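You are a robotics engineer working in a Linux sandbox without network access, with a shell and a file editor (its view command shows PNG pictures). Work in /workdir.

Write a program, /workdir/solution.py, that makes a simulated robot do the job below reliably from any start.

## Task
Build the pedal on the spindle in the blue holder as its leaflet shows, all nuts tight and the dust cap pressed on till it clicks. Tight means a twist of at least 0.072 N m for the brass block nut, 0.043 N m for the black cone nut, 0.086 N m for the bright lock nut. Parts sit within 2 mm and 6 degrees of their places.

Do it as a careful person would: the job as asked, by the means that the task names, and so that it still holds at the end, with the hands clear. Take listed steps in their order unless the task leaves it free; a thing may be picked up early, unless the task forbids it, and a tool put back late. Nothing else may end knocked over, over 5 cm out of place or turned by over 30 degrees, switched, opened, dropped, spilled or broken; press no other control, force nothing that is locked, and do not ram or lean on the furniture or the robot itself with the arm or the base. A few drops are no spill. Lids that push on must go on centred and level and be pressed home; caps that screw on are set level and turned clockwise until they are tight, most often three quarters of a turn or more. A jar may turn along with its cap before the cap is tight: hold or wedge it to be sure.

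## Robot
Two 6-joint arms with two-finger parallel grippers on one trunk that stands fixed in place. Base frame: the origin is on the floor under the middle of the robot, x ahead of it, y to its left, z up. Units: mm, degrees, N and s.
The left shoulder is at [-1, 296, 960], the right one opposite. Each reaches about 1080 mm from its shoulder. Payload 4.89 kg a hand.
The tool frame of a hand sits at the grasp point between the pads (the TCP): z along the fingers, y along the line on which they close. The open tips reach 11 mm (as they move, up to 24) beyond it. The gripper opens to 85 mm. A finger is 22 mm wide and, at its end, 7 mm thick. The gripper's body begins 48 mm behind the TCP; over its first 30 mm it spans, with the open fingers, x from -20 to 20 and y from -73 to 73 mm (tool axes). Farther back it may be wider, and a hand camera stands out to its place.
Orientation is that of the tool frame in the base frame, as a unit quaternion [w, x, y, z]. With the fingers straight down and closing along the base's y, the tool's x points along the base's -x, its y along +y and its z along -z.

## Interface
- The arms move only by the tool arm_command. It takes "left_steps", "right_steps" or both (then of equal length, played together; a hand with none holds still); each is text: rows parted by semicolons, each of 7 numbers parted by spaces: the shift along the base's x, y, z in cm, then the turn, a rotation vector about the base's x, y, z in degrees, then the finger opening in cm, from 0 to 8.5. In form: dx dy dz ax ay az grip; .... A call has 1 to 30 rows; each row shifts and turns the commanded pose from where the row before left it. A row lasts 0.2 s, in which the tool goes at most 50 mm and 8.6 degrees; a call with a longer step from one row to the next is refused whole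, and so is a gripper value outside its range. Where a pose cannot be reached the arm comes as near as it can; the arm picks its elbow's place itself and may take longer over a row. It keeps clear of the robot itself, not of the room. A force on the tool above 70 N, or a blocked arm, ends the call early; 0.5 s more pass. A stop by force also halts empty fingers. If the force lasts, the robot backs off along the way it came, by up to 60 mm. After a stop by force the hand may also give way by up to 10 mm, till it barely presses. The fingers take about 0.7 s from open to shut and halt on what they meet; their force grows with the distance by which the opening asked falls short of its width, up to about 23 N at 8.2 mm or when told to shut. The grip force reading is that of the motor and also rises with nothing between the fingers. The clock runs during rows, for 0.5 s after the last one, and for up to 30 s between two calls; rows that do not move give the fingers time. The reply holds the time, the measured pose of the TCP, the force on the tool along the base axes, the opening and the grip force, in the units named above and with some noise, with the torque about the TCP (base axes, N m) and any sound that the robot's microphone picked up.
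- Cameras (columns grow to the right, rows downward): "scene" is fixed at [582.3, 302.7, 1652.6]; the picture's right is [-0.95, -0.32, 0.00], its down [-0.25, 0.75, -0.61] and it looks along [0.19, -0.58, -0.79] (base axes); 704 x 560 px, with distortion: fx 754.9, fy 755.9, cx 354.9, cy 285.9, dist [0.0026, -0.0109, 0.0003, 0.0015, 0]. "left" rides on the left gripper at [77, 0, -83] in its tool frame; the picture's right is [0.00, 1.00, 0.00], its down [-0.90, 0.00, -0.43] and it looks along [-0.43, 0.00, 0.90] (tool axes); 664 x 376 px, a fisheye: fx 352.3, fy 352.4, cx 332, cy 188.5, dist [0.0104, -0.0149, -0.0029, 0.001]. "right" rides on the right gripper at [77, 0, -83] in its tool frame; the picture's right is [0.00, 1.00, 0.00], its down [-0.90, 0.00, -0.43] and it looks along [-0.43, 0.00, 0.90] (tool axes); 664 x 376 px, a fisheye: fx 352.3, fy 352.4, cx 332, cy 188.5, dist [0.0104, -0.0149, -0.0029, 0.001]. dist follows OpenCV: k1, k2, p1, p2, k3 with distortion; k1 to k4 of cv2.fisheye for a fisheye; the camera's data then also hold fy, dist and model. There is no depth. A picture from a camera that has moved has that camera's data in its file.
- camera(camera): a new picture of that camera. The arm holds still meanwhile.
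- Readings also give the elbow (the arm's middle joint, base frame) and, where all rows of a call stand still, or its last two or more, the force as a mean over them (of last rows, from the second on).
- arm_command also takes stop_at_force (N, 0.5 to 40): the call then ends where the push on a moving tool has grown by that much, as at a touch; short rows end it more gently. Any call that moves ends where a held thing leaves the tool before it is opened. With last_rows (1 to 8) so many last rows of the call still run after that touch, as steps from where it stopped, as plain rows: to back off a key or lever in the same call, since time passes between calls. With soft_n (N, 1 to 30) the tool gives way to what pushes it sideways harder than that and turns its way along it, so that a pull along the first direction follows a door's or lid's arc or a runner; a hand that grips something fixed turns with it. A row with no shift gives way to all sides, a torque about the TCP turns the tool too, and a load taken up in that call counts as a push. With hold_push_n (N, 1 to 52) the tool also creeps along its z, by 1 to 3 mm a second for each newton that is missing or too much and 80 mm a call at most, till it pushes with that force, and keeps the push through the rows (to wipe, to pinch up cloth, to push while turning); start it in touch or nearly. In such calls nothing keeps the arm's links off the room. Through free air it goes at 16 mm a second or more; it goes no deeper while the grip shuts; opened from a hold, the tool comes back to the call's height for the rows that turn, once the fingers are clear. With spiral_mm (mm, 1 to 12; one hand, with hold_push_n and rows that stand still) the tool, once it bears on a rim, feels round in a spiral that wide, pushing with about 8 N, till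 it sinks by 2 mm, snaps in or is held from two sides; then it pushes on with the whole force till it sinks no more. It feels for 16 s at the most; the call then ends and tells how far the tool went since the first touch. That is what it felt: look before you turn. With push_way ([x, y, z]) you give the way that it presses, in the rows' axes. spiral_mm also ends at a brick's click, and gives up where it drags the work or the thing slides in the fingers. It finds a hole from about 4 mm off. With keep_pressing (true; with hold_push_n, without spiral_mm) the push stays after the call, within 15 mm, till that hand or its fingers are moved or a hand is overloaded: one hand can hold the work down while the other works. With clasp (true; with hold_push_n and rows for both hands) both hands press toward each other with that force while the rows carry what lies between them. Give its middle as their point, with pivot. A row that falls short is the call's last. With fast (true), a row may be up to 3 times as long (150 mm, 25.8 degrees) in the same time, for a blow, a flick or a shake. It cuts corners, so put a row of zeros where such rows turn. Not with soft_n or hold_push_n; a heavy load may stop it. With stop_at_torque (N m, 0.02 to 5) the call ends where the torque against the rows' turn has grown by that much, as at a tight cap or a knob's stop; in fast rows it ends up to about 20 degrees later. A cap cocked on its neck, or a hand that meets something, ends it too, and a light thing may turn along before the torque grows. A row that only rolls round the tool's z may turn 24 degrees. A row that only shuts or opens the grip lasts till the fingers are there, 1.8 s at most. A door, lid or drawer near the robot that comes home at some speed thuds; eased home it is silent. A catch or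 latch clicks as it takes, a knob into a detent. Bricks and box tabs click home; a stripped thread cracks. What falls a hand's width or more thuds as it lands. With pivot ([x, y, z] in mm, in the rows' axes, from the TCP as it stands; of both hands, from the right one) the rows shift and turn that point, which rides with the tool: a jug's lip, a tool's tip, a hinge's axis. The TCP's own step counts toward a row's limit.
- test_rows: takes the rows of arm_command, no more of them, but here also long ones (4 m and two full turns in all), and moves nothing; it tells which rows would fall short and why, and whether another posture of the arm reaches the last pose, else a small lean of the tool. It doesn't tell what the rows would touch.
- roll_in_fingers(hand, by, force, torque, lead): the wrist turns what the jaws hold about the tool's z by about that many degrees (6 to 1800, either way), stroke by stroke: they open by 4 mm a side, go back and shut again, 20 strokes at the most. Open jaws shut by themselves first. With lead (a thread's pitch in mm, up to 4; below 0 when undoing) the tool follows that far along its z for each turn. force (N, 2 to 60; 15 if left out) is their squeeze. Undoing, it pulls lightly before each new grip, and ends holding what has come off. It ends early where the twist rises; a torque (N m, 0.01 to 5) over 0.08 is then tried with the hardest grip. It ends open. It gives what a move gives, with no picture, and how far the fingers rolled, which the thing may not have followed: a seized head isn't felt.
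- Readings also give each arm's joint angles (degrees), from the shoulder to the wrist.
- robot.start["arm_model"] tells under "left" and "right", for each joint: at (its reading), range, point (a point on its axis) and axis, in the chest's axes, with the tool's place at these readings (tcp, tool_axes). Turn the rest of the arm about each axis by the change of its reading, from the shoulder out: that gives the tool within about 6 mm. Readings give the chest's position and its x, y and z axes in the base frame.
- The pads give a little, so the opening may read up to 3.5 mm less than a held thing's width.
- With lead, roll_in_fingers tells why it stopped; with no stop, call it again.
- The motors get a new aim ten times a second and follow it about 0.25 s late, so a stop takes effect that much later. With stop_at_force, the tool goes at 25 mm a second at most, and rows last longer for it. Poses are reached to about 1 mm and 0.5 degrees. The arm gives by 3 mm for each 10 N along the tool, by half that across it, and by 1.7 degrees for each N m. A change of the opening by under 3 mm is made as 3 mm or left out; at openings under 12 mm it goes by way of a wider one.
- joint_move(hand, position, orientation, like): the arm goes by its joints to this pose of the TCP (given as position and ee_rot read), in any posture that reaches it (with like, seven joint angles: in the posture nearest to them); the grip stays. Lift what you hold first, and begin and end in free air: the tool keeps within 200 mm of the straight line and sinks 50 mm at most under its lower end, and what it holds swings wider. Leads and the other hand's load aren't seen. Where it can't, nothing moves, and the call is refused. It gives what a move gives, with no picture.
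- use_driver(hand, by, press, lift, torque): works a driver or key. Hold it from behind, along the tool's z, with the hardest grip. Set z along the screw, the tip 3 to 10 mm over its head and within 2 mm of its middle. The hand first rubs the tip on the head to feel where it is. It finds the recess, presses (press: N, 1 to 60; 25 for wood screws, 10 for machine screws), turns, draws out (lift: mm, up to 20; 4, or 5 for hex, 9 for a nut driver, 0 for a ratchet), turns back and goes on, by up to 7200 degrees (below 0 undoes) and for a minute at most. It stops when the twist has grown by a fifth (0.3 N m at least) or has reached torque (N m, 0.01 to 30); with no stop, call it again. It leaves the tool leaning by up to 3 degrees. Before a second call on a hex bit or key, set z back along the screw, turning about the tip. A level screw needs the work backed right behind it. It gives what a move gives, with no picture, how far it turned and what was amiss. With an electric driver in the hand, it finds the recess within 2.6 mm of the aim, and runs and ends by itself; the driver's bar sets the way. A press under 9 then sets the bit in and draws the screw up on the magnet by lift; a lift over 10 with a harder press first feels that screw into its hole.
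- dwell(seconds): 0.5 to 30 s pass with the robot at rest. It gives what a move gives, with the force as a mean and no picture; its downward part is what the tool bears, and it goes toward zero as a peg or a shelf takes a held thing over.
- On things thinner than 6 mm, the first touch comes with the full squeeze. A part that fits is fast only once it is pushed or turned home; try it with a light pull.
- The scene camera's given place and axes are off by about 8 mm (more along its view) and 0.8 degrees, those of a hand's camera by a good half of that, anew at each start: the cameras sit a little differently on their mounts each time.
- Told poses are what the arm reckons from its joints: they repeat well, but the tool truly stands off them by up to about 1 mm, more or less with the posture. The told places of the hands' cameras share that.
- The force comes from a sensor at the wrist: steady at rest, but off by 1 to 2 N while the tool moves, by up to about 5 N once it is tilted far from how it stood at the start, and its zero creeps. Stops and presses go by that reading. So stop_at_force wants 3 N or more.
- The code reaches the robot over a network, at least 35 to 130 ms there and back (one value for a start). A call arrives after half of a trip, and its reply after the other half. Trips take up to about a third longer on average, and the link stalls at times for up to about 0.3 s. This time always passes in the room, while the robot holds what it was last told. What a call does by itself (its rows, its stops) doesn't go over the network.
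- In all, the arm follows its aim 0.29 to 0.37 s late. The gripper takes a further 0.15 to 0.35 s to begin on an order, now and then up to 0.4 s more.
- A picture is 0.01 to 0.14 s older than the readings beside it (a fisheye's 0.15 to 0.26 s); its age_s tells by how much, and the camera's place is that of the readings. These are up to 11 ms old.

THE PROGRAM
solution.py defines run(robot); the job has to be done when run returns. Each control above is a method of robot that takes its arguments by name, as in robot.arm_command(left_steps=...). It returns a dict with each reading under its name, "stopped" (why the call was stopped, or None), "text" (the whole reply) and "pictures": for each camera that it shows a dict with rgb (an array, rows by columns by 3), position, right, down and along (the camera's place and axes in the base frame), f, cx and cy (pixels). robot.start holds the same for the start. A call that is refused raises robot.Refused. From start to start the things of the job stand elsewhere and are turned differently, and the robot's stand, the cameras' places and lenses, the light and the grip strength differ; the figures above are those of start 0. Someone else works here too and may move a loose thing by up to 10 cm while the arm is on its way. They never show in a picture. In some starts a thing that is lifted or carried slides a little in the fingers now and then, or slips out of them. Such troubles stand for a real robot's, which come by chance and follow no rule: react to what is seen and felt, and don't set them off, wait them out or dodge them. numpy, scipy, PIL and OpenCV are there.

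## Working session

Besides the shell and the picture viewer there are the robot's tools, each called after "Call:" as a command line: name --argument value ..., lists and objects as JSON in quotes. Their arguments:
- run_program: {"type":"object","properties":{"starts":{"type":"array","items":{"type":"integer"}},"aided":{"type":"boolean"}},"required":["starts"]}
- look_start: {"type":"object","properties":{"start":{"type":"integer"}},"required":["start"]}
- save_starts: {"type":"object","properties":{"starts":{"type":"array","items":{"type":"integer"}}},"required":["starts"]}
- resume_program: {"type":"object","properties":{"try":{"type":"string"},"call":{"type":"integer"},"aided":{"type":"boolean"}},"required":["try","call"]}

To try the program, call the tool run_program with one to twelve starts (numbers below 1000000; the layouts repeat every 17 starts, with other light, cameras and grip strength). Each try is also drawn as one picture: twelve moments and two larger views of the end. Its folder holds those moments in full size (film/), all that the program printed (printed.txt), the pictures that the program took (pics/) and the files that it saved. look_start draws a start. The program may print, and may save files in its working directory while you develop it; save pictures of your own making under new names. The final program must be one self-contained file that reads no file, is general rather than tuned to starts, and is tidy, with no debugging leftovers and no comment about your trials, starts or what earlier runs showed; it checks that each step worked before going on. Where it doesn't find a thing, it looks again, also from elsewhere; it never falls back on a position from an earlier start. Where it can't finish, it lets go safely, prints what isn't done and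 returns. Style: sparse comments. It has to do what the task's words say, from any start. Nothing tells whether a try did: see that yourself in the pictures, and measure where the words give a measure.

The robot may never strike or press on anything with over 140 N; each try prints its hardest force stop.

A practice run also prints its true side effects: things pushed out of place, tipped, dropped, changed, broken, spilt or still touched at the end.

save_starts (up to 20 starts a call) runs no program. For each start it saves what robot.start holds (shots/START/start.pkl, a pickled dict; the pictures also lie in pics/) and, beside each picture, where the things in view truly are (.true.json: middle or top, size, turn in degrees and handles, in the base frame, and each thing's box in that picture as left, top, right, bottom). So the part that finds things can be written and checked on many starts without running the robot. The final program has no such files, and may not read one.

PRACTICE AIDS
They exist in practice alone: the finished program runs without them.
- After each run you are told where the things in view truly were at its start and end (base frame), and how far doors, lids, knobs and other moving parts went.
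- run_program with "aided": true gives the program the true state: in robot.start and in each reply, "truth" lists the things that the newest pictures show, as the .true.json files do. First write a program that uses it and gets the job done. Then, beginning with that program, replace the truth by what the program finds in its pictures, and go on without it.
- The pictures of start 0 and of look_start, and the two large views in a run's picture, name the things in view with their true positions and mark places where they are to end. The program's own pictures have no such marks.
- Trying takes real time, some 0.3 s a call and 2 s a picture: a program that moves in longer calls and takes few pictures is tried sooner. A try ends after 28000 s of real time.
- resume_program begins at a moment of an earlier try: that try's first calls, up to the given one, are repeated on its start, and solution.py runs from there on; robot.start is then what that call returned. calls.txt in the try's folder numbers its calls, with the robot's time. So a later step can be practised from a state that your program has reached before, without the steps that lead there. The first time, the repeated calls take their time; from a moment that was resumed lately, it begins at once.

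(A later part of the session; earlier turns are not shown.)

Call:
run_program --starts '[18,21,22,25,30,32]'

```text
start 18: the program ran to its end; ended at 2575 s after 1558 calls; force stops 0; side effects: none; picture: runs/028_start18/film.png
truly, at the start (base frame, mm): dust seal middle [460.0, -609.0, 759.0], turned -95.0 degrees; ball cage middle [466.0, -544.0, 759.0], turned -95.0 degrees; ball cage middle [595.0, -490.0, 759.0], turned -95.0 degrees; pedal cup middle [523.0, -614.0, 762.0], turned -95.0 degrees; pedal cup middle [528.0, -549.0, 758.0], turned -95.0 degrees; pedal cage frame middle [744.0, -386.0, 790.0], turned -127.0 degrees; chrome barrel middle [635.0, -255.0, 792.0], turned -98.0 degrees; tread block middle [835.0, -397.0, 781.0], turned -145.0 degrees; tread block middle [729.0, -364.0, 754.0], turned -37.0 degrees; outer end plate middle [718.0, -169.0, 759.0], turned -98.0 degrees; spindle washer middle [585.0, -619.0, 758.0], turned -95.0 degrees; brass block nut middle [598.0, -121.0, 761.0], turned -98.0 degrees; brass block nut middle [590.0, -181.0, 761.0], turned -98.0 degrees; black cone nut middle [590.0, -554.0, 761.0], turned -95.0 degrees; bright lock nut middle [651.0, -614.0, 760.0], turned -95.0 degrees; black dust cap middle [678.0, -140.0, 761.0], turned 67.0 degrees
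truly, at the end (base frame, mm): dust seal middle [675.0, -365.0, 772.0], turned -91.0 degrees; ball cage middle [675.0, -365.0, 776.0], turned -91.0 degrees; ball cage middle [676.0, -365.0, 863.0], turned -94.0 degrees; pedal cup middle [675.0, -365.0, 779.0], turned -91.0 degrees; pedal cup middle [675.0, -365.0, 860.0], turned -89.0 degrees; pedal cage frame middle [675.0, -365.0, 824.0], turned 87.0 degrees; chrome barrel middle [675.0, -365.0, 820.0], turned -106.0 degrees; tread block middle [676.0, -339.0, 820.0], turned -90.0 degrees; tread block middle [674.0, -390.0, 820.0], turned 90.0 degrees; outer end plate middle [675.0, -365.0, 862.0], turned -93.0 degrees; spindle washer middle [675.0, -364.0, 876.0], turned -105.0 degrees; brass block nut middle [677.0, -339.0, 868.0], turned 61.0 degrees; brass block nut middle [674.0, -391.0, 868.0], turned -109.0 degrees; black cone nut middle [675.0, -365.0, 871.0], turned -89.0 degrees; bright lock nut middle [648.0, -611.0, 762.0], turned -93.0 degrees; black dust cap middle [678.0, -140.0, 761.0], turned 67.0 degrees
........................................................................................................................................................................................................................................................................................................................................................................................................................................................................................................................................................................................................................................................................................................................................................................................................................................................................................................................................................................................................................................................................................................................................................................................................................................................................................................................................................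...........................................................................................................................................................................................................................................................................................................................................................................................................................................................................................................................................................................................................................................................................................................................................................................................................................................................................................................................................................................................................................................................................................................................................................
STOPPED at lock: Hopeless('the lock nut could not be fitted') cpu 203 real 3200

start 21: the program ran to its end; ended at 1870 s after 1175 calls; force stops 0; side effects: none; picture: runs/028_start21/film.png
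truly, at the start (base frame, mm): dust seal middle [691.0, -578.0, 759.0], turned -81.0 degrees; ball cage middle [681.0, -514.0, 759.0], turned -81.0 degrees; ball cage middle [794.0, -429.0, 759.0], turned -81.0 degrees; pedal cup middle [753.0, -568.0, 762.0], turned -81.0 degrees; pedal cup middle [743.0, -503.0, 758.0], turned -81.0 degrees; pedal cage frame middle [747.0, -191.0, 753.0], turned -3.0 degrees; chrome barrel middle [741.0, -207.0, 792.0], turned -92.0 degrees; tread block middle [593.0, -115.0, 781.0], turned -94.0 degrees; tread block middle [872.0, -63.0, 790.0], turned 103.0 degrees; outer end plate middle [814.0, -112.0, 759.0], turned -92.0 degrees; spindle washer middle [815.0, -558.0, 758.0], turned -81.0 degrees; brass block nut middle [690.0, -78.0, 761.0], turned -92.0 degrees; brass block nut middle [688.0, -138.0, 761.0], turned -92.0 degrees; black cone nut middle [804.0, -494.0, 761.0], turned -81.0 degrees; bright lock nut middle [877.0, -537.0, 760.0], turned -81.0 degrees; black dust cap middle [844.0, -332.0, 752.0], turned -53.0 degrees
truly, at the end (base frame, mm): dust seal middle [775.0, -315.0, 772.0], turned -70.0 degrees; ball cage middle [775.0, -315.0, 776.0], turned -68.0 degrees; ball cage middle [776.0, -315.0, 863.0], turned -23.0 degrees; pedal cup middle [775.0, -315.0, 779.0], turned -76.0 degrees; pedal cup middle [775.0, -315.0, 860.0], turned -78.0 degrees; pedal cage frame middle [775.0, -315.0, 824.0], turned -93.0 degrees; chrome barrel middle [775.0, -315.0, 820.0], turned -90.0 degrees; tread block middle [774.0, -341.0, 820.0], turned -93.0 degrees; tread block middle [777.0, -289.0, 820.0], turned 88.0 degrees; outer end plate middle [775.0, -315.0, 862.0], turned -93.0 degrees; spindle washer middle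 [775.0, -315.0, 876.0], turned -104.0 degrees; brass block nut middle [777.0, -289.0, 868.0], turned 70.0 degrees; brass block nut middle [774.0, -341.0, 868.0], turned -110.0 degrees; black cone nut middle [775.0, -315.0, 871.0], turned -90.0 degrees; bright lock nut middle [775.0, -315.0, 880.0], turned -91.0 degrees; black dust cap middle [775.0, -315.0, 877.0], turned -98.0 degrees
..........................................................................................................................................................................................................................................................................................................................................................................................................................................................................................................................................................................................................................................................................................................................................................................................................................................................................................................................................................................................................................................................................................................................................................................................................................................................................................................................................................................................................................................................................................................................................................................................................................................................................................................................................................................................................................................................................................................................................................................................................................................................................................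..................................................................................................................................................................................................................................................................................................................................................................................................................................................................................
DONE cpu 111 real 2676

start 22: the program ran to its end; ended at 1097 s after 595 calls; force stops 0; side effects: none; picture: runs/028_start22/film.png
truly, at the start (base frame, mm): dust seal middle [621.0, -572.0, 759.0], turned -90.0 degrees; ball cage middle [621.0, -507.0, 759.0], turned -90.0 degrees; ball cage middle [746.0, -443.0, 759.0], turned -90.0 degrees; pedal cup middle [684.0, -572.0, 762.0], turned -90.0 degrees; pedal cup middle [684.0, -507.0, 758.0], turned -90.0 degrees; pedal cage frame middle [849.0, -161.0, 770.0], turned -85.0 degrees; chrome barrel middle [623.0, -195.0, 792.0], turned -91.0 degrees; tread block middle [600.0, -244.0, 751.0], turned -9.0 degrees; tread block middle [844.0, -254.0, 781.0], turned 152.0 degrees; outer end plate middle [696.0, -100.0, 759.0], turned -91.0 degrees; spindle washer middle [746.0, -573.0, 758.0], turned -90.0 degrees; brass block nut middle [571.0, -67.0, 761.0], turned -91.0 degrees; brass block nut middle [570.0, -127.0, 761.0], turned -91.0 degrees; black cone nut middle [746.0, -508.0, 761.0], turned -90.0 degrees; bright lock nut middle [811.0, -563.0, 760.0], turned -90.0 degrees; black dust cap middle [573.0, -362.0, 752.0], turned -161.0 degrees
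truly, at the end (base frame, mm): dust seal middle [675.0, -315.0, 772.0], turned -103.0 degrees; ball cage middle [675.0, -314.0, 776.0], turned -87.0 degrees; ball cage middle [746.0, -443.0, 759.0], turned -90.0 degrees; pedal cup middle [675.0, -314.0, 779.0], turned -75.0 degrees; pedal cup middle [684.0, -507.0, 758.0], turned -90.0 degrees; pedal cage frame middle [676.0, -315.0, 823.0], turned -89.0 degrees; chrome barrel middle [675.0, -315.0, 820.0], turned -90.0 degrees; tread block middle [676.0, -340.0, 820.0], turned 91.0 degrees; tread block middle [675.0, -289.0, 820.0], turned 91.0 degrees; outer end plate middle [676.0, -315.0, 862.0], turned -89.0 degrees; spindle washer middle [746.0, -573.0, 758.0], turned -90.0 degrees; brass block nut middle [645.0, -251.0, 746.0], turned 78.0 degrees; brass block nut middle [570.0, -127.0, 761.0], turned -91.0 degrees; black cone nut middle [746.0, -508.0, 761.0], turned -90.0 degrees; bright lock nut middle [811.0, -563.0, 760.0], turned -90.0 degrees; black dust cap middle [573.0, -362.0, 752.0], turned -161.0 degrees
........................................................................................................................................................................................................................................................................................................................................................................................................................................................................................................................................................................................................................................................................................................................................................................................................................................................................................................................................................................................................................................................................................................................................................................................................................................................................................................................................................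..........................................................................................................................................................................................................................................................................................................................................................................................................................................................................................................................................................................................................................................................................................................................................................................................................................................................................................................................................................................................................................................................................................................................................................
STOPPED at nut1: Hopeless('the brass nut could not be fitted') cpu 110 real 1212

start 25: the program ran to its end; ended at 345 s after 250 calls; force stops 0; side effects: none; picture: runs/028_start25/film.png
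truly, at the start (base frame, mm): dust seal middle [634.0, -627.0, 759.0], turned -77.0 degrees; ball cage middle [619.0, -563.0, 759.0], turned -77.0 degrees; ball cage middle [726.0, -472.0, 759.0], turned -77.0 degrees; pedal cup middle [695.0, -613.0, 762.0], turned -77.0 degrees; pedal cup middle [680.0, -549.0, 758.0], turned -77.0 degrees; pedal cage frame middle [679.0, -301.0, 764.0], turned -128.0 degrees; chrome barrel middle [701.0, -246.0, 792.0], turned -90.0 degrees; tread block middle [837.0, -318.0, 781.0], turned -170.0 degrees; tread block middle [936.0, -104.0, 752.0], turned -81.0 degrees; outer end plate middle [772.0, -150.0, 759.0], turned -90.0 degrees; spindle washer middle [755.0, -599.0, 758.0], turned -77.0 degrees; brass block nut middle [647.0, -119.0, 761.0], turned -90.0 degrees; brass block nut middle [646.0, -179.0, 761.0], turned -90.0 degrees; black cone nut middle [741.0, -535.0, 761.0], turned -77.0 degrees; bright lock nut middle [816.0, -575.0, 760.0], turned -77.0 degrees; black dust cap middle [770.0, -274.0, 761.0], turned -164.0 degrees
truly, at the end (base frame, mm): dust seal middle [634.0, -627.0, 759.0], turned -77.0 degrees; ball cage middle [619.0, -563.0, 759.0], turned -77.0 degrees; ball cage middle [726.0, -472.0, 759.0], turned -77.0 degrees; pedal cup middle [695.0, -613.0, 762.0], turned -77.0 degrees; pedal cup middle [680.0, -549.0, 758.0], turned -77.0 degrees; pedal cage frame middle [679.0, -301.0, 764.0], turned -128.0 degrees; chrome barrel middle [701.0, -246.0, 792.0], turned -90.0 degrees; tread block middle [837.0, -318.0, 781.0], turned -170.0 degrees; tread block middle [1008.0, -135.0, 752.0], turned -81.0 degrees; outer end plate middle [772.0, -150.0, 759.0], turned -90.0 degrees; spindle washer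 middle [755.0, -599.0, 758.0], turned -77.0 degrees; brass block nut middle [647.0, -119.0, 761.0], turned -90.0 degrees; brass block nut middle [646.0, -179.0, 761.0], turned -90.0 degrees; black cone nut middle [741.0, -535.0, 761.0], turned -77.0 degrees; bright lock nut middle [816.0, -575.0, 760.0], turned -77.0 degrees; black dust cap middle [770.0, -274.0, 761.0], turned -164.0 degrees
...................................................................................................................................................................................................................................................................................................................................................................................................................................................................................................................................................................................................................................................................................................................................................................................................................................................................................................................................................................................................................................................................................................................................................................................................................................................................................................................................................................................................................................................................................................................................................................................................................................................................................................................................................................................................................................................................................................................................................................................................................................................................................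...................................................................................................................................................................................................................................................................................................................................................................................................................................
STOPPED at survey: Hopeless('the tread block was not found') cpu 38 real 369

start 30: the program ran to its end; ended at 1919 s after 1183 calls; force stops 0; side effects: none; picture: runs/028_start30/film.png
truly, at the start (base frame, mm): dust seal middle [517.0, -509.0, 759.0], turned -92.0 degrees; ball cage middle [519.0, -444.0, 759.0], turned -92.0 degrees; ball cage middle [646.0, -382.0, 759.0], turned -92.0 degrees; pedal cup middle [580.0, -510.0, 762.0], turned -92.0 degrees; pedal cup middle [582.0, -446.0, 758.0], turned -92.0 degrees; pedal cage frame middle [837.0, -91.0, 753.0], turned -102.0 degrees; chrome barrel middle [627.0, -153.0, 792.0], turned -85.0 degrees; tread block middle [460.0, -10.0, 781.0], turned -80.0 degrees; tread block middle [488.0, -146.0, 752.0], turned 75.0 degrees; outer end plate middle [688.0, -50.0, 759.0], turned -85.0 degrees; spindle washer middle [642.0, -512.0, 758.0], turned -92.0 degrees; brass block nut middle [561.0, -31.0, 761.0], turned -85.0 degrees; brass block nut middle [567.0, -91.0, 761.0], turned -85.0 degrees; black cone nut middle [644.0, -447.0, 761.0], turned -92.0 degrees; bright lock nut middle [708.0, -504.0, 760.0], turned -92.0 degrees; black dust cap middle [760.0, -276.0, 752.0], turned 125.0 degrees
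truly, at the end (base frame, mm): dust seal middle [625.0, -265.0, 772.0], turned -99.0 degrees; ball cage middle [625.0, -265.0, 776.0], turned -92.0 degrees; ball cage middle [625.0, -265.0, 863.0], turned -23.0 degrees; pedal cup middle [625.0, -265.0, 779.0], turned -92.0 degrees; pedal cup middle [625.0, -265.0, 860.0], turned -92.0 degrees; pedal cage frame middle [625.0, -265.0, 824.0], turned 87.0 degrees; chrome barrel middle [625.0, -265.0, 820.0], turned -91.0 degrees; tread block middle [626.0, -240.0, 820.0], turned -92.0 degrees; tread block middle [624.0, -291.0, 820.0], turned 90.0 degrees; outer end plate middle [625.0, -265.0, 862.0], turned -92.0 degrees; spindle washer middle [625.0, -265.0, 876.0], turned -89.0 degrees; brass block nut middle [627.0, -239.0, 868.0], turned 101.0 degrees; brass block nut middle [624.0, -291.0, 868.0], turned -106.0 degrees; black cone nut middle [625.0, -265.0, 871.0], turned -91.0 degrees; bright lock nut middle [707.0, -504.0, 760.0], turned -92.0 degrees; black dust cap middle [760.0, -276.0, 752.0], turned 125.0 degrees
........................................................................................................................................................................................................................................................................................................................................................................................................................................................................................................................................................................................................................................................................................................................................................................................................................................................................................................................................................................................................................................................................................................................................................................................................................................................................................................................................................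.................................................................................................................................................................................................................................................................................................................................................................................................................................................................................................................................................................................................................................................................................................................................................................................................................................................................................................................................................................................................................................................................................................................................................................
STOPPED at washer: Hopeless('the washer was not found') cpu 124 real 2493

start 32: the program ran to its end; ended at 1710 s after 1077 calls; force stops 0; side effects: none; picture: runs/028_start32/film.png
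truly, at the start (base frame, mm): dust seal middle [676.0, -518.0, 759.0], turned -96.0 degrees; ball cage middle [683.0, -453.0, 759.0], turned -96.0 degrees; ball cage middle [814.0, -401.0, 759.0], turned -96.0 degrees; pedal cup middle [739.0, -524.0, 762.0], turned -96.0 degrees; pedal cup middle [746.0, -459.0, 758.0], turned -96.0 degrees; pedal cage frame middle [772.0, -292.0, 790.0], turned -69.0 degrees; chrome barrel middle [793.0, -151.0, 792.0], turned -88.0 degrees; tread block middle [1012.0, -106.0, 779.0], turned -176.0 degrees; tread block middle [663.0, -157.0, 781.0], turned 178.0 degrees; outer end plate middle [860.0, -52.0, 759.0], turned -88.0 degrees; spindle washer middle [801.0, -530.0, 758.0], turned -96.0 degrees; brass block nut middle [734.0, -26.0, 761.0], turned -88.0 degrees; brass block nut middle [736.0, -86.0, 761.0], turned -88.0 degrees; black cone nut middle [807.0, -466.0, 761.0], turned -96.0 degrees; bright lock nut middle [866.0, -527.0, 760.0], turned -96.0 degrees; black dust cap middle [884.0, -202.0, 753.0], turned -4.0 degrees
truly, at the end (base frame, mm): dust seal middle [825.0, -265.0, 772.0], turned -91.0 degrees; ball cage middle [825.0, -265.0, 776.0], turned -91.0 degrees; ball cage middle [825.0, -265.0, 863.0], turned -160.0 degrees; pedal cup middle [825.0, -265.0, 779.0], turned -91.0 degrees; pedal cup middle [825.0, -265.0, 860.0], turned -91.0 degrees; pedal cage frame middle [825.0, -265.0, 824.0], turned -93.0 degrees; chrome barrel middle [825.0, -265.0, 820.0], turned -91.0 degrees; tread block middle [824.0, -291.0, 820.0], turned 88.0 degrees; tread block middle [826.0, -240.0, 820.0], turned 88.0 degrees; outer end plate middle [826.0, -265.0, 862.0], turned 87.0 degrees; brass block nut middle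 [824.0, -291.0, 868.0], turned 96.0 degrees; brass block nut middle [827.0, -239.0, 868.0], turned -108.0 degrees; black cone nut middle [825.0, -265.0, 871.0], turned -90.0 degrees; bright lock nut middle [825.0, -265.0, 880.0], turned -87.0 degrees; black dust cap middle [825.0, -265.0, 877.0], turned 112.0 degrees; bearing board middle [778.0, -463.0, 750.0], turned -96.0 degrees
.............................................................................................................................................................................................................................................................................................................................................................................................................................................................................................................................................................................................................................................................................................................................................................................................................................................................................................................................................................................................................................................................................................................................................................................................................................................................................................................................................................................................................................................................................................................................................................................................................................................................................................................................................................................................................................................................................................................................................................................................................................................................................................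................................................................................................................................................................................................................................................................................................................................................................................................................................................................................
DONE cpu 90 real 2337
```

```bash
cd /workdir; ls dev; wc -l dev/p*.py; cat /tmp/mc.txt | tail -50; cat /tmp/top.txt | head -30
```

```text
base.py
cache
dbg.py
dv.py
ex1.py
ex2.py
ex3.py
ex4.py
ex5.py
ex6.py
mk.py
mont.py
old
p0_head.py
p1_arm.py
p2_cam.py
p3_shapes.py
p4_kit.py
p5_scene.py
p6_loose.py
p7_world.py
p90_look.py
p91_hand.py
p92_job.py
t3.py
t_a.py
t_cal.py
t_cal2.py
t_col.py
t_fing.py
t_geo.py
t_geo2.py
t_hull.py
t_kin.py
t_leaf.py
t_loose.py
t_map.py
t_mc.py
t_plan.py
t_scene.py
t_tip.py
t_tip2.py
t_wall.py
t_why.py
x1.py
x2.py
x3.py
x4.py
   106 dev/p0_head.py
   127 dev/p1_arm.py
   132 dev/p2_cam.py
   262 dev/p3_shapes.py
    56 dev/p4_kit.py
   102 dev/p5_scene.py
   179 dev/p6_loose.py
   100 dev/p7_world.py
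   253 dev/p90_look.py
   284 dev/p91_hand.py
   413 dev/p92_job.py
  2014 total
39 L 16 step 8 [-29. 212.  13.] 10s nut@0 -35/11/5.5/4.8
40 L 9 step 11 [ 13. -95.   2.] 41s cage@0 0/16.4/1.8/0.8 d5
41 L 10 step 15 [ 99. -23.  11.] 38s cap@179 !NONE
42 L 1 step 12 [-32. -90.   4.] 38s nut@0 -18/13/6.5/4.8
43 L 8 step 10 [ -60. -207.   16.] 13s cup@51 -62/22/10.1/4 d3
44 L 10 step 1 [-152. -145.   11.] 15s cage@0 -38/16.4/1.8/0.8
45 L 16 step 9 [-52.  75.   4.] 39s nut@0 !NONE
46 L 8 step 14 [  84. -192.   15.] 12s nut@89 -43/13.8/3/4 lay -90/13.8/3/4 lay -90/13.8/3/4 lay -90/13.8/3/4 lay -90/13.8/3/4 !NONE
47 L 1 step 11 [-55. -60.   2.] 45s cage@0 0/16.4/1.8/0.8 d5
48 L 1 step 6 [ 54. -35.  12.] 33s block@89 -60/21.6/58/10 stand 0/24.6/58/12
49 L 0 step 5 [67. -9. 11.] 28s block@89 -60/24.6/41/6
50 L 14 step 12 [  -0. -197.   14.] 11s nut@0 -35/13/6.5/4.8
51 L 5 step 15 [-80.  12.  13.] 39s cap@90 -45/25.8/15/9
52 L 16 step 9 [-34.  67.   4.] 42s nut@0 !NONE
53 L 11 step 0 [ -72. -207.   11.] 15s seal@0 -38/22/2/1
54 L 5 step 3 [99. 17.  8.] 32s frame@97 -60/57.6/33/9 stand 0/57.6/70/9
55 L 16 step 13 [-42. -21.   1.] 47s washer@0 !NONE
56 L 5 step 11 [ 76. -76.   2.] 39s cage@0 0/16.4/1.8/0.8 d5
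57 L 0 step 10 [   5. -152.   16.] 24s cup@51 -52/22/10.1/4 d3
58 L 8 step 4 [-84. -56.   8.] 22s barrel@89 30/16/70/6.5
59 L 14 step 9 [48. -0.  6.] 36s nut@89 !NONE
60 L 2 step 5 [-114.    5.   11.] 22s block@89 -45/24.6/58/6
61 L 7 step 5 [-81.  43.  12.] 34s block@89 30/21.6/68/10 stand 0/24.6/58/12
62 L 7 step 9 [-18.   8.  29.] 37s nut@0 !NONE
63 L 7 step 8 [-41.  -2.   6.] 34s nut@89 !NONE
64 L 8 step 15 [-37.  67.  13.] 64s cap@90 !NONE
65 L 2 step 0 [ -59. -153.   11.] 26s seal@0 -38/22/2/1
66 L 16 step 14 [-14. -75.   6.] 39s nut@89 -70/13.8/3/4 lay -90/13.8/3/4 lay -90/13.8/3/4 lay -90/13.8/3/4 lay -90/13.8/3/4 !NONE
67 L 14 step 6 [79. 28. 12.] 31s block@89 60/21.6/58/10 stand 0/24.6/58/12
68 L 8 step 7 [ 65. 148.  10.] 21s plate@0 0/27.8/2/1
69 L 0 step 9 [-19.  17.  29.] 40s nut@0 !NONE
70 L 10 step 6 [125.  16.  12.] 40s block@89 -60/21.6/41/10 stand 0/24.6/58/12
71 L 16 step 4 [-25. 140.  17.] 27s barrel@89 45/16/70/6.5 stand -15/16/72/14
72 L 16 step 13 [  0. -84.   1.] 42s washer@0 -26/15.8/1.8/0.8
73 L 14 step 7 [-47. 124.  10.] 28s plate@0 0/27.8/2/1
74 L 2 step 14 [  18. -114.   12.] 32s nut@0 -35/12/4.5/4.2
75 L 10 step 3 [-186.  219.    8.] 6s frame@97 45/57.6/33/9 stand 0/57.6/70/9
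76 L 9 step 12 [  -9. -170.   16.] 17s nut@89 -90/14.95/4.5/4 lay -90/14.95/4.5/4 lay -90/14.95/4.5/4 lay -90/14.95/4.5/4 lay -90/14.95/4.5/4 !NONE
77 L 0 step 12 [  90. -107.   14.] 28s nut@0 -35/13/6.5/4.8
78 L 11 step 6 [-81.  -8.  11.] 28s block@89 -45/24.6/68/6 d5
79 L 1 step 14 [ -14. -263.   15.] 5s nut@89 !NONE
80 L 15 step 11 [ -26. -167.   11.] 19s cage@0 -10/16.4/1.8/0.8 d5
81 L 0 step 6 [157. 284.  11.] 8s block@89 30/24.6/58/6 d4
82 L 11 step 15 [79. 21. 13.] 38s cap@90 30/25.8/15/9
83 L 11 step 5 [124. -14.  12.] 28s block@89 -60/21.6/58/10 stand 0/24.6/58/12
84 L 10 step 11 [-59.  26.   2.] 44s cage@0 -18/16.4/1.8/0.8 d5
85 L 11 step 0 [ -81. -162.   11.] 18s seal@0 -38/22/2/1
86 L 16 step 9 [-67. 199.  13.] 9s nut@0 -35/11/5.5/4.8
87 L 10 step 9 [-82. 153.  15.] 14s nut@89 -90/12.65/4/4 lay -90/12.65/4/4 lay -90/12.65/4/4 lay -90/12.65/4/4 lay -90/12.65/4/4 !NONE
88 L 8 step 3 [-92. -15.   8.] 16s frame@97 45/57.6/60/5.5 stand 0/57.6/70/9
top - 02:10:12 up 1 day,  5:51,  0 users,  load average: 3.40, 2.55, 1.34
Tasks: 97 total, 3 running, 94 sleep, 0 d-sleep, 0 stopped, 0 zombie
%Cpu(s):100.0 us,  0.0 sy,  0.0 ni,  0.0 id,  0.0 wa,  0.0 hi,  0.0 si,  0.0 st 
MiB Mem :   3987.2 total,   1367.9 free,   2516.5 used,    327.0 buff/cache     
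MiB Swap:      0.0 total,      0.0 free,      0.0 used.   1470.7 avail Mem 

  PID USER      PR  NI    VIRT    RES    SHR S  %CPU  %MEM     TIME+ COMMAND
 8289 agent     20   0  522980 129596  57196 R 102.3   3.2   3:57.75 python3.13
 8336 agent     20   0  833584 421924  64200 R  97.4  10.3   0:45.88 python3.13
 8319 agent     20   0   18988  15440   8764 S   4.9   0.4   0:00.62 python3.13
    1 root      10 -10   73204  19500  10032 S   0.0   0.5   2:58.74 process_a+
    2 root      20   0       0      0      0 S   0.0   0.0   0:00.00 kthreadd
    3 root      20   0       0      0      0 S   0.0   0.0   0:00.00 pool_work+
    4 root       0 -20       0      0      0 I   0.0   0.0   0:00.00 kworker/R+
    5 root       0 -20       0      0      0 I   0.0   0.0   0:00.00 kworker/R+
    6 root       0 -20       0      0      0 I   0.0   0.0   0:00.00 kworker/R+
    7 root       0 -20       0      0      0 I   0.0   0.0   0:00.00 kworker/R+
    8 root       0 -20       0      0      0 I   0.0   0.0   0:00.00 kworker/R+
   10 root       0 -20       0      0      0 I   0.0   0.0   0:00.00 kworker/0+
   13 root       0 -20       0      0      0 I   0.0   0.0   0:00.00 kworker/R+
```

```bash
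cd /workdir/dev; cat p0_head.py p1_arm.py p2_cam.py
```

```text
"""Builds the rubber-block pedal on the spindle in the blue holder, with the right arm and its hand camera."""
import functools
import itertools

import cv2
import numpy as np
from scipy import ndimage
from scipy.optimize import least_squares
from scipy.spatial import ConvexHull, cKDTree
from scipy.spatial.transform import Rotation as Rot

X, Y, Z = np.eye(3)
DOWN = np.diag([-1.0, 1.0, -1.0])


class Failed(Exception):
    """Something went wrong that may go right at another attempt."""


class Slipped(Failed):
    """The held part has left the fingers."""


class Hopeless(Exception):
    """The job cannot be finished."""


# ---------------------------------------------------------------- geometry

def unit(v):
    v = np.asarray(v, float)
    return v / (np.linalg.norm(v, axis=-1, keepdims=True) + 1e-12)


def norm(v):
    return np.linalg.norm(v, axis=-1)


def turn(degrees):
    return Rot.from_rotvec(np.asarray(degrees, float), degrees=True).as_matrix()


def turn_of(R):
    return Rot.from_matrix(R).as_rotvec(degrees=True)


def rz(degrees):
    return turn(Z * degrees)


def wrap(angle, period=360.0):
    return (angle + period / 2) % period - period / 2


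def bearing(v):
    return np.degrees(np.arctan2(v[..., 1], v[..., 0]))


def angle_between(a, b):
    return np.degrees(np.arccos(np.clip(np.sum(unit(a) * unit(b), -1), -1, 1)))


def swing(a, b):
    """The shortest rotation that takes direction a to direction b."""
    axis = np.cross(a, b)
    if norm(axis) < 1e-9:
        axis = np.cross(a, X if abs(a[0]) < 0.9 else Y)
    return turn(unit(axis) * angle_between(a, b))


def pose(p=(0, 0, 0), R=np.eye(3)):
    T = np.eye(4)
    T[:3, :3], T[:3, 3] = R, p
    return T


def inv(T):
    return pose(-T[:3, :3].T @ T[:3, 3], T[:3, :3].T)


def place(T, P):
    return np.asarray(P, float) @ T[:3, :3].T + T[:3, 3]


def shifted(T, d):
    return pose(T[:3, 3] + d, T[:3, :3])


def hand_rot(yaw=0.0, pitch=0.0):
    """Fingers down, the camera looking toward yaw; pitch tips the fingers that way."""
    return rz(yaw) @ turn(-Y * pitch) @ DOWN


def grid(*axes):
    return np.stack(np.meshgrid(*axes, indexing='ij'), -1)


def sample(image, uv):
    """Bilinear values of an image at pixel places of any shape; zero outside."""
    flat = np.asarray(uv, np.float32).reshape(-1, 2)
    width = min(max(len(flat), 1), 4096)
    padded = np.concatenate([flat, np.zeros((-len(flat) % width if len(flat) else 1, 2), np.float32)])
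    out = cv2.remap(image, padded.reshape(-1, width, 2), None, cv2.INTER_LINEAR)
    return out.reshape((-1,) + image.shape[2:])[:len(flat)].reshape(np.shape(uv)[:-1] + image.shape[2:])


# ---------------------------------------------------------------- the arm

class Kinematics:
    """Closed-form joint angles and link places of a six-joint arm, elbow up."""

    def __init__(self, start, side):
        model = start['arm_model'][side]
        chest = pose(start['chest position'], np.array(start['chest axes']).T)
        base, shoulder, _, elbow, wrist1, wrist2, wrist3 = place(chest, model['point'])
        across = unit(chest[:3, :3] @ model['axis'][1])
        flat = lambda v: norm(v - across * (v @ across))
        self.base = np.array([base[0], base[1], shoulder[2]])
        self.upper, self.fore = flat(elbow - shoulder), flat(wrist1 - elbow)
        self.offset = (wrist2 - base) @ across
        self.fore_offset = (wrist1 - base) @ across
        self.link = np.array(model['axis'][5]) @ (wrist2 - wrist3)
        self.hand = norm(place(chest, model['tcp']) - wrist3) + 100.0
        self.range = np.array(model['range'], float)[[0, 1, 3, 4, 5, 6]]

    def solve(self, T):
        """For tool poses (..., 4, 4): joint angles, spare reach, and the elbow and wrist places."""
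        x, z = T[..., :3, 0], T[..., :3, 2]
        centre = T[..., :3, 3] - self.hand * z
        d = centre - self.base
        q1 = np.arctan2(d[..., 1], d[..., 0]) - np.arcsin(np.clip(self.offset / norm(d[..., :2]), -1, 1))
        ahead = np.stack([np.cos(q1), np.sin(q1), 0 * q1], -1)
        across = np.cross(Z, ahead)
        back = unit(np.cross(across, z))
        wrist2 = centre + self.link * back
        r, h = np.sum((wrist2 - self.base) * ahead, -1), (wrist2 - self.base)[..., 2]
        span = np.hypot(r, h)
        bend = np.arccos(np.clip((span ** 2 - self.upper ** 2 - self.fore ** 2) / (2 * self.upper * self.fore), -1, 1))
        lean = np.arctan2(r, h) - np.arctan2(self.fore * np.sin(bend), self.upper + self.fore * np.cos(bend))
        pitch = np.arctan2(-back[..., 2], -np.sum(back * ahead, -1))
        q5 = np.arccos(np.clip(np.sum(across * z, -1), -1, 1))
        q6 = np.arctan2(np.sum(np.cross(back, x) * z, -1), np.sum(back * x, -1))
        joints = np.degrees(np.stack([q1, lean, bend, lean + bend + pitch, q5, q6], -1))
        side = self.base + self.fore_offset * across
        elbow = side + self.upper * (np.sin(lean)[..., None] * ahead + np.cos(lean)[..., None] * Z)
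        wrist1 = side + r[..., None] * ahead + h[..., None] * Z
        return joints, self.upper + self.fore - span, (elbow, wrist1, wrist2, centre, across)

    def reaches(self, T):
        joints, spare, _ = self.solve(T)
        inside = (joints > self.range[:, 0] + 6) & (joints < self.range[:, 1] - 10)
        return (spare > 8) & inside.all(-1) & (abs(joints[..., 4] - 90) < 70)

    def path(self, A, B, step=35.0, step_turn=7.0):
        """Poses from A to B on a straight line, turning the way round that the last joint allows."""
        leans, yaws = [], []
        for T in (A, B):
            lean = swing(-Z, T[:3, 2])
            joints = self.solve(T)[0]
            guess = joints[0] - joints[5]
            leans.append(turn_of(lean))
            yaws.append(guess + wrap(bearing(-(lean.T @ T[:3, 0])) - guess))
        angle = np.hypot(norm(leans[1] - leans[0]), yaws[1] - yaws[0]) * 1.1
        count = int(max(1, np.ceil(norm(B[:3, 3] - A[:3, 3]) / step), np.ceil(angle / step_turn)))
        s = np.linspace(0, 1, count + 1)[:, None]
        out = np.tile(np.eye(4), (count + 1, 1, 1))
        out[:, :3, 3] = A[:3, 3] * (1 - s) + B[:3, 3] * s
        out[:, :3, :3] = turn(leans[0] * (1 - s) + leans[1] * s) @ turn(Z * (yaws[0] * (1 - s) + yaws[1] * s)) @ DOWN
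        return out


class Arm:
    def __init__(self, robot, side):
        self.robot, self.side = robot, side
        self.kin, self.clicked = Kinematics(robot.start, side), False
        self.take(robot.start)
        self.grip = min(self.width, 85.0)

    def take(self, reply):
        s = self.side
        w, x, y, z = reply[s + '_ee_rot']
        self.T = pose(reply[s + '_position'], Rot.from_quat([x, y, z, w]).as_matrix())
        self.width = reply[s + '_gripper_width']
        self.force = np.array(reply.get(s + '_mean force', reply[s + '_wrist_force']), float)
        self.moment = np.array(reply[s + '_moment'], float)
        self.joints = reply[s + '_joint angles']
        heard = ' '.join(line for line in reply['text'].splitlines() if line.startswith('heard'))
        self.clicked |= 'snap' in heard or 'click' in heard
        return reply.get('stopped')

    @property
    def p(self):
        return self.T[:3, 3].copy()

    def rows(self, shifts, turns=None, grip=None, **options):
        """Plays rows of shifts (mm) and turns (degrees); returns why it stopped, or None."""
        if grip is not None:
            self.grip = float(np.clip(grip, 0, 85))
        shifts = np.reshape(shifts, (-1, 3))
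        turns = np.zeros_like(shifts) if turns is None else np.reshape(turns, (-1, 3))
        table = np.column_stack([shifts / 10, turns, np.full(len(shifts), self.grip / 10)])
        for first in range(0, len(table), 30):
            text = '; '.join(' '.join('%.4f' % v for v in row) for row in table[first:first + 30])
            stopped = self.take(self.robot.arm_command(**{self.side + '_steps': text}, **options))
            if stopped:
                return stopped
        return None

    def follow(self, poses, **options):
        turns = turn_of(poses[1:, :3, :3] @ poses[:-1, :3, :3].transpose(0, 2, 1))
        return self.rows(np.diff(poses[:, :3, 3], axis=0), turns, **options)

    def line(self, T, step=35.0, **options):
        return self.follow(self.kin.path(self.T, T, step), **options)

    def shift(self, d, step=35.0, **options):
        count = max(1, int(np.ceil(norm(d) / step)))
        return self.rows(np.tile(np.asarray(d) / count, (count, 1)), **options)

    def spin(self, degrees, step=23.5, **options):
        """Turns the upright hand about itself, anticlockwise as seen from above."""
        count = max(1, int(np.ceil(abs(degrees) / step)))
        return self.rows(np.zeros((count, 3)), np.tile(Z * degrees / count, (count, 1)), **options)

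    def fingers(self, opening):
        if abs(opening - self.grip) > 0.1:
            self.rows(np.zeros(3), grip=opening)

    def feel(self):
        self.rows(np.zeros((2, 3)))
        return self.force


# ---------------------------------------------------------------- the hand camera

def pad_tip(opening):
    """How far the fingertips reach beyond the tool point at an opening."""
    return np.sqrt(57.1 ** 2 - (opening / 2 - 6.3) ** 2) - 33.25


class View:
    """One picture of the fisheye hand camera."""

    def __init__(self, picture, opening):
        u, _, vt = np.linalg.svd(np.array([picture['right'], picture['down'], picture['along']], float).T)
        self.told = pose(picture['position'], u @ vt)
        self.T = self.told
        self.rgb, self.opening = np.asarray(picture['rgb']), opening
        self.f = np.float32([picture['f'], picture.get('fy', picture['f'])])
        self.middle = np.float32([picture['cx'], picture['cy']])
        self.k = np.float32(picture['dist'])
        self.tool = None
        self.free = np.ones(self.rgb.shape[:2], np.float32)
        soft = cv2.GaussianBlur(self.rgb.astype(np.float32), (0, 0), 0.6)
        level = 32 * (cv2.GaussianBlur(soft, (0, 0), 4) + 25)
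        self.gx, self.gy = cv2.Scharr(soft, -1, 1, 0) / level, cv2.Scharr(soft, -1, 0, 1) / level
        red, green, blue = np.log(soft + 8).transpose(2, 0, 1)
        self.colour = np.dstack([(red + green + blue) / 3, red - blue, green - (red + blue) / 2])

    @property
    def eye(self):
        return self.T[:3, 3]

    def bend(self, t):
        t2, k = t * t, self.k
        return 1 + t2 * (k[0] + t2 * (k[1] + t2 * (k[2] + t2 * k[3])))

    def local_px(self, q):
        r = np.sqrt(q[..., 0] ** 2 + q[..., 1] ** 2) + 1e-9
        t = np.minimum(np.arctan2(r, q[..., 2]), 1.4)
        return q[..., :2] * (t * self.bend(t) / r)[..., None] * self.f + self.middle

    def px(self, P):
        P = np.asarray(P)
        T = self.T.astype(np.float32) if P.dtype == np.float32 else self.T
        return self.local_px((P - T[:3, 3]) @ T[:3, :3])

    def local_ray(self, uv):
        a = (np.asarray(uv, float) - self.middle) / self.f
        t = d = norm(a) + 1e-12
        for _ in range(5):
            t = d / self.bend(t)
        return np.concatenate([a * (np.sin(t) / d)[..., None], np.cos(t)[..., None]], -1)

    def ray(self, uv):
        return self.local_ray(uv) @ self.T[:3, :3].T

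    def at_height(self, uv, z):
        d = self.ray(uv)
        return self.eye + d * ((z - self.eye[2]) / d[..., 2])[..., None]

    def mount(self, told_mount, true_mount):
        """Places the camera by its calibrated mount and masks the fingers."""
        self.tool = self.told @ inv(told_mount)
        self.T = self.tool @ true_mount
        self.free = np.zeros(self.rgb.shape[:2], np.float32)
        self.free[2:-2, 2:-2] = 1
        half, tip = self.opening / 2, pad_tip(self.opening)
        for side in (-1, 1):
            for x, ys, zs in ((11.5, (half - 0.3, half + 7.5), (tip - 38, tip + 0.5)),
                              (9, (half + 6, half + 13), (tip - 45, tip - 4)),
                              (21, (half - 1, half + 34), (tip - 70, tip - 39))):
                corners = grid(np.linspace(-x, x, 3), side * np.array(ys), np.linspace(*zs, 4)).reshape(-1, 3)
                outline = cv2.convexHull(np.round(self.px(place(self.tool, corners))).astype(np.int32))
                cv2.fillConvexPoly(self.free, outline, 0)
        self.free = cv2.erode(self.free, np.ones((3, 3), np.uint8))
        return self


def seen(views, P):
    """Brightness, warmth and greenness at places P in each view; NaN where a view doesn't show them."""
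    found = []
    for view in views:
        uv = view.px(P)
        found.append(np.where(sample(view.free, uv)[..., None] > 0.9, sample(view.colour, uv), np.float32('nan')))
    return np.array(found)


def mosaic(views, P):
    """The median of what the views show at places P."""
    stack = np.sort(seen(views, P), 0)
    count = np.isfinite(stack).sum(0, keepdims=True)
    return np.take_along_axis(stack, np.maximum(count - 1, 0) // 2, 0)[0]


def matched_rays(views):
    """Rays to features that pairs of nearby views share: first views, second views and both rays."""
    sift, matcher = cv2.SIFT_create(900, contrastThreshold=0.025), cv2.BFMatcher()
    features = []
    for v in views:
        mask = cv2.erode(v.free, np.ones((21, 21), np.uint8)).astype(np.uint8)
        points, descriptors = sift.detectAndCompute(cv2.cvtColor(v.rgb, cv2.COLOR_RGB2GRAY), mask)
        features.append((v.local_ray(np.reshape([p.pt for p in points], (-1, 2)) - 0.25), descriptors))
    found = []
    for i, j in itertools.combinations(range(len(views)), 2):
        if min(len(features[i][0]), len(features[j][0])) > 10 and 40 < norm(views[i].eye - views[j].eye) < 260:
            good = [a for a, b in matcher.knnMatch(features[i][1], features[j][1], 2) if a.distance < 0.7 * b.distance]
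            for m in sorted(good, key=lambda m: m.distance)[:60]:
                found.append((i, j, features[i][0][m.queryIdx], features[j][0][m.trainIdx]))
    return [np.array(column) for column in zip(*found)]


def epipolar_errors(cameras, matches):
    i, j, a, b = matches
    a, b = np.einsum('nij,nj->ni', cameras[i, :3, :3], a), np.einsum('nij,nj->ni', cameras[j, :3, :3], b)
    baseline = unit(cameras[j, :3, 3] - cameras[i, :3, 3])
    across = np.hypot(norm(np.cross(a, baseline)), norm(np.cross(b, baseline)))
    return 350 * np.sum(np.cross(a, b) * baseline, -1) / across


def calibrate(views, told):
    """The camera's true place on the hand, from features seen in several views."""
    matches, tools = matched_rays(views), np.array([v.tool for v in views])
    if len(matches) < 4 or len(matches[0]) < 100:
        raise Failed('the pictures have too few features to calibrate the camera')
    mount = lambda x: pose(told[:3, 3] + x[:3], turn(x[3:]) @ told[:3, :3])
    x = np.zeros(6)
    for limit, scale in ((20, 2), (3, 0.4)):
        keep = abs(epipolar_errors(tools @ mount(x), matches)) < limit
        good = [column[keep] for column in matches]
        x = least_squares(lambda x: np.r_[epipolar_errors(tools @ mount(x), good), x[:3] / 5, x[3:] / 0.5], x,
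                          loss='cauchy', f_scale=scale).x
    return mount(x)
```

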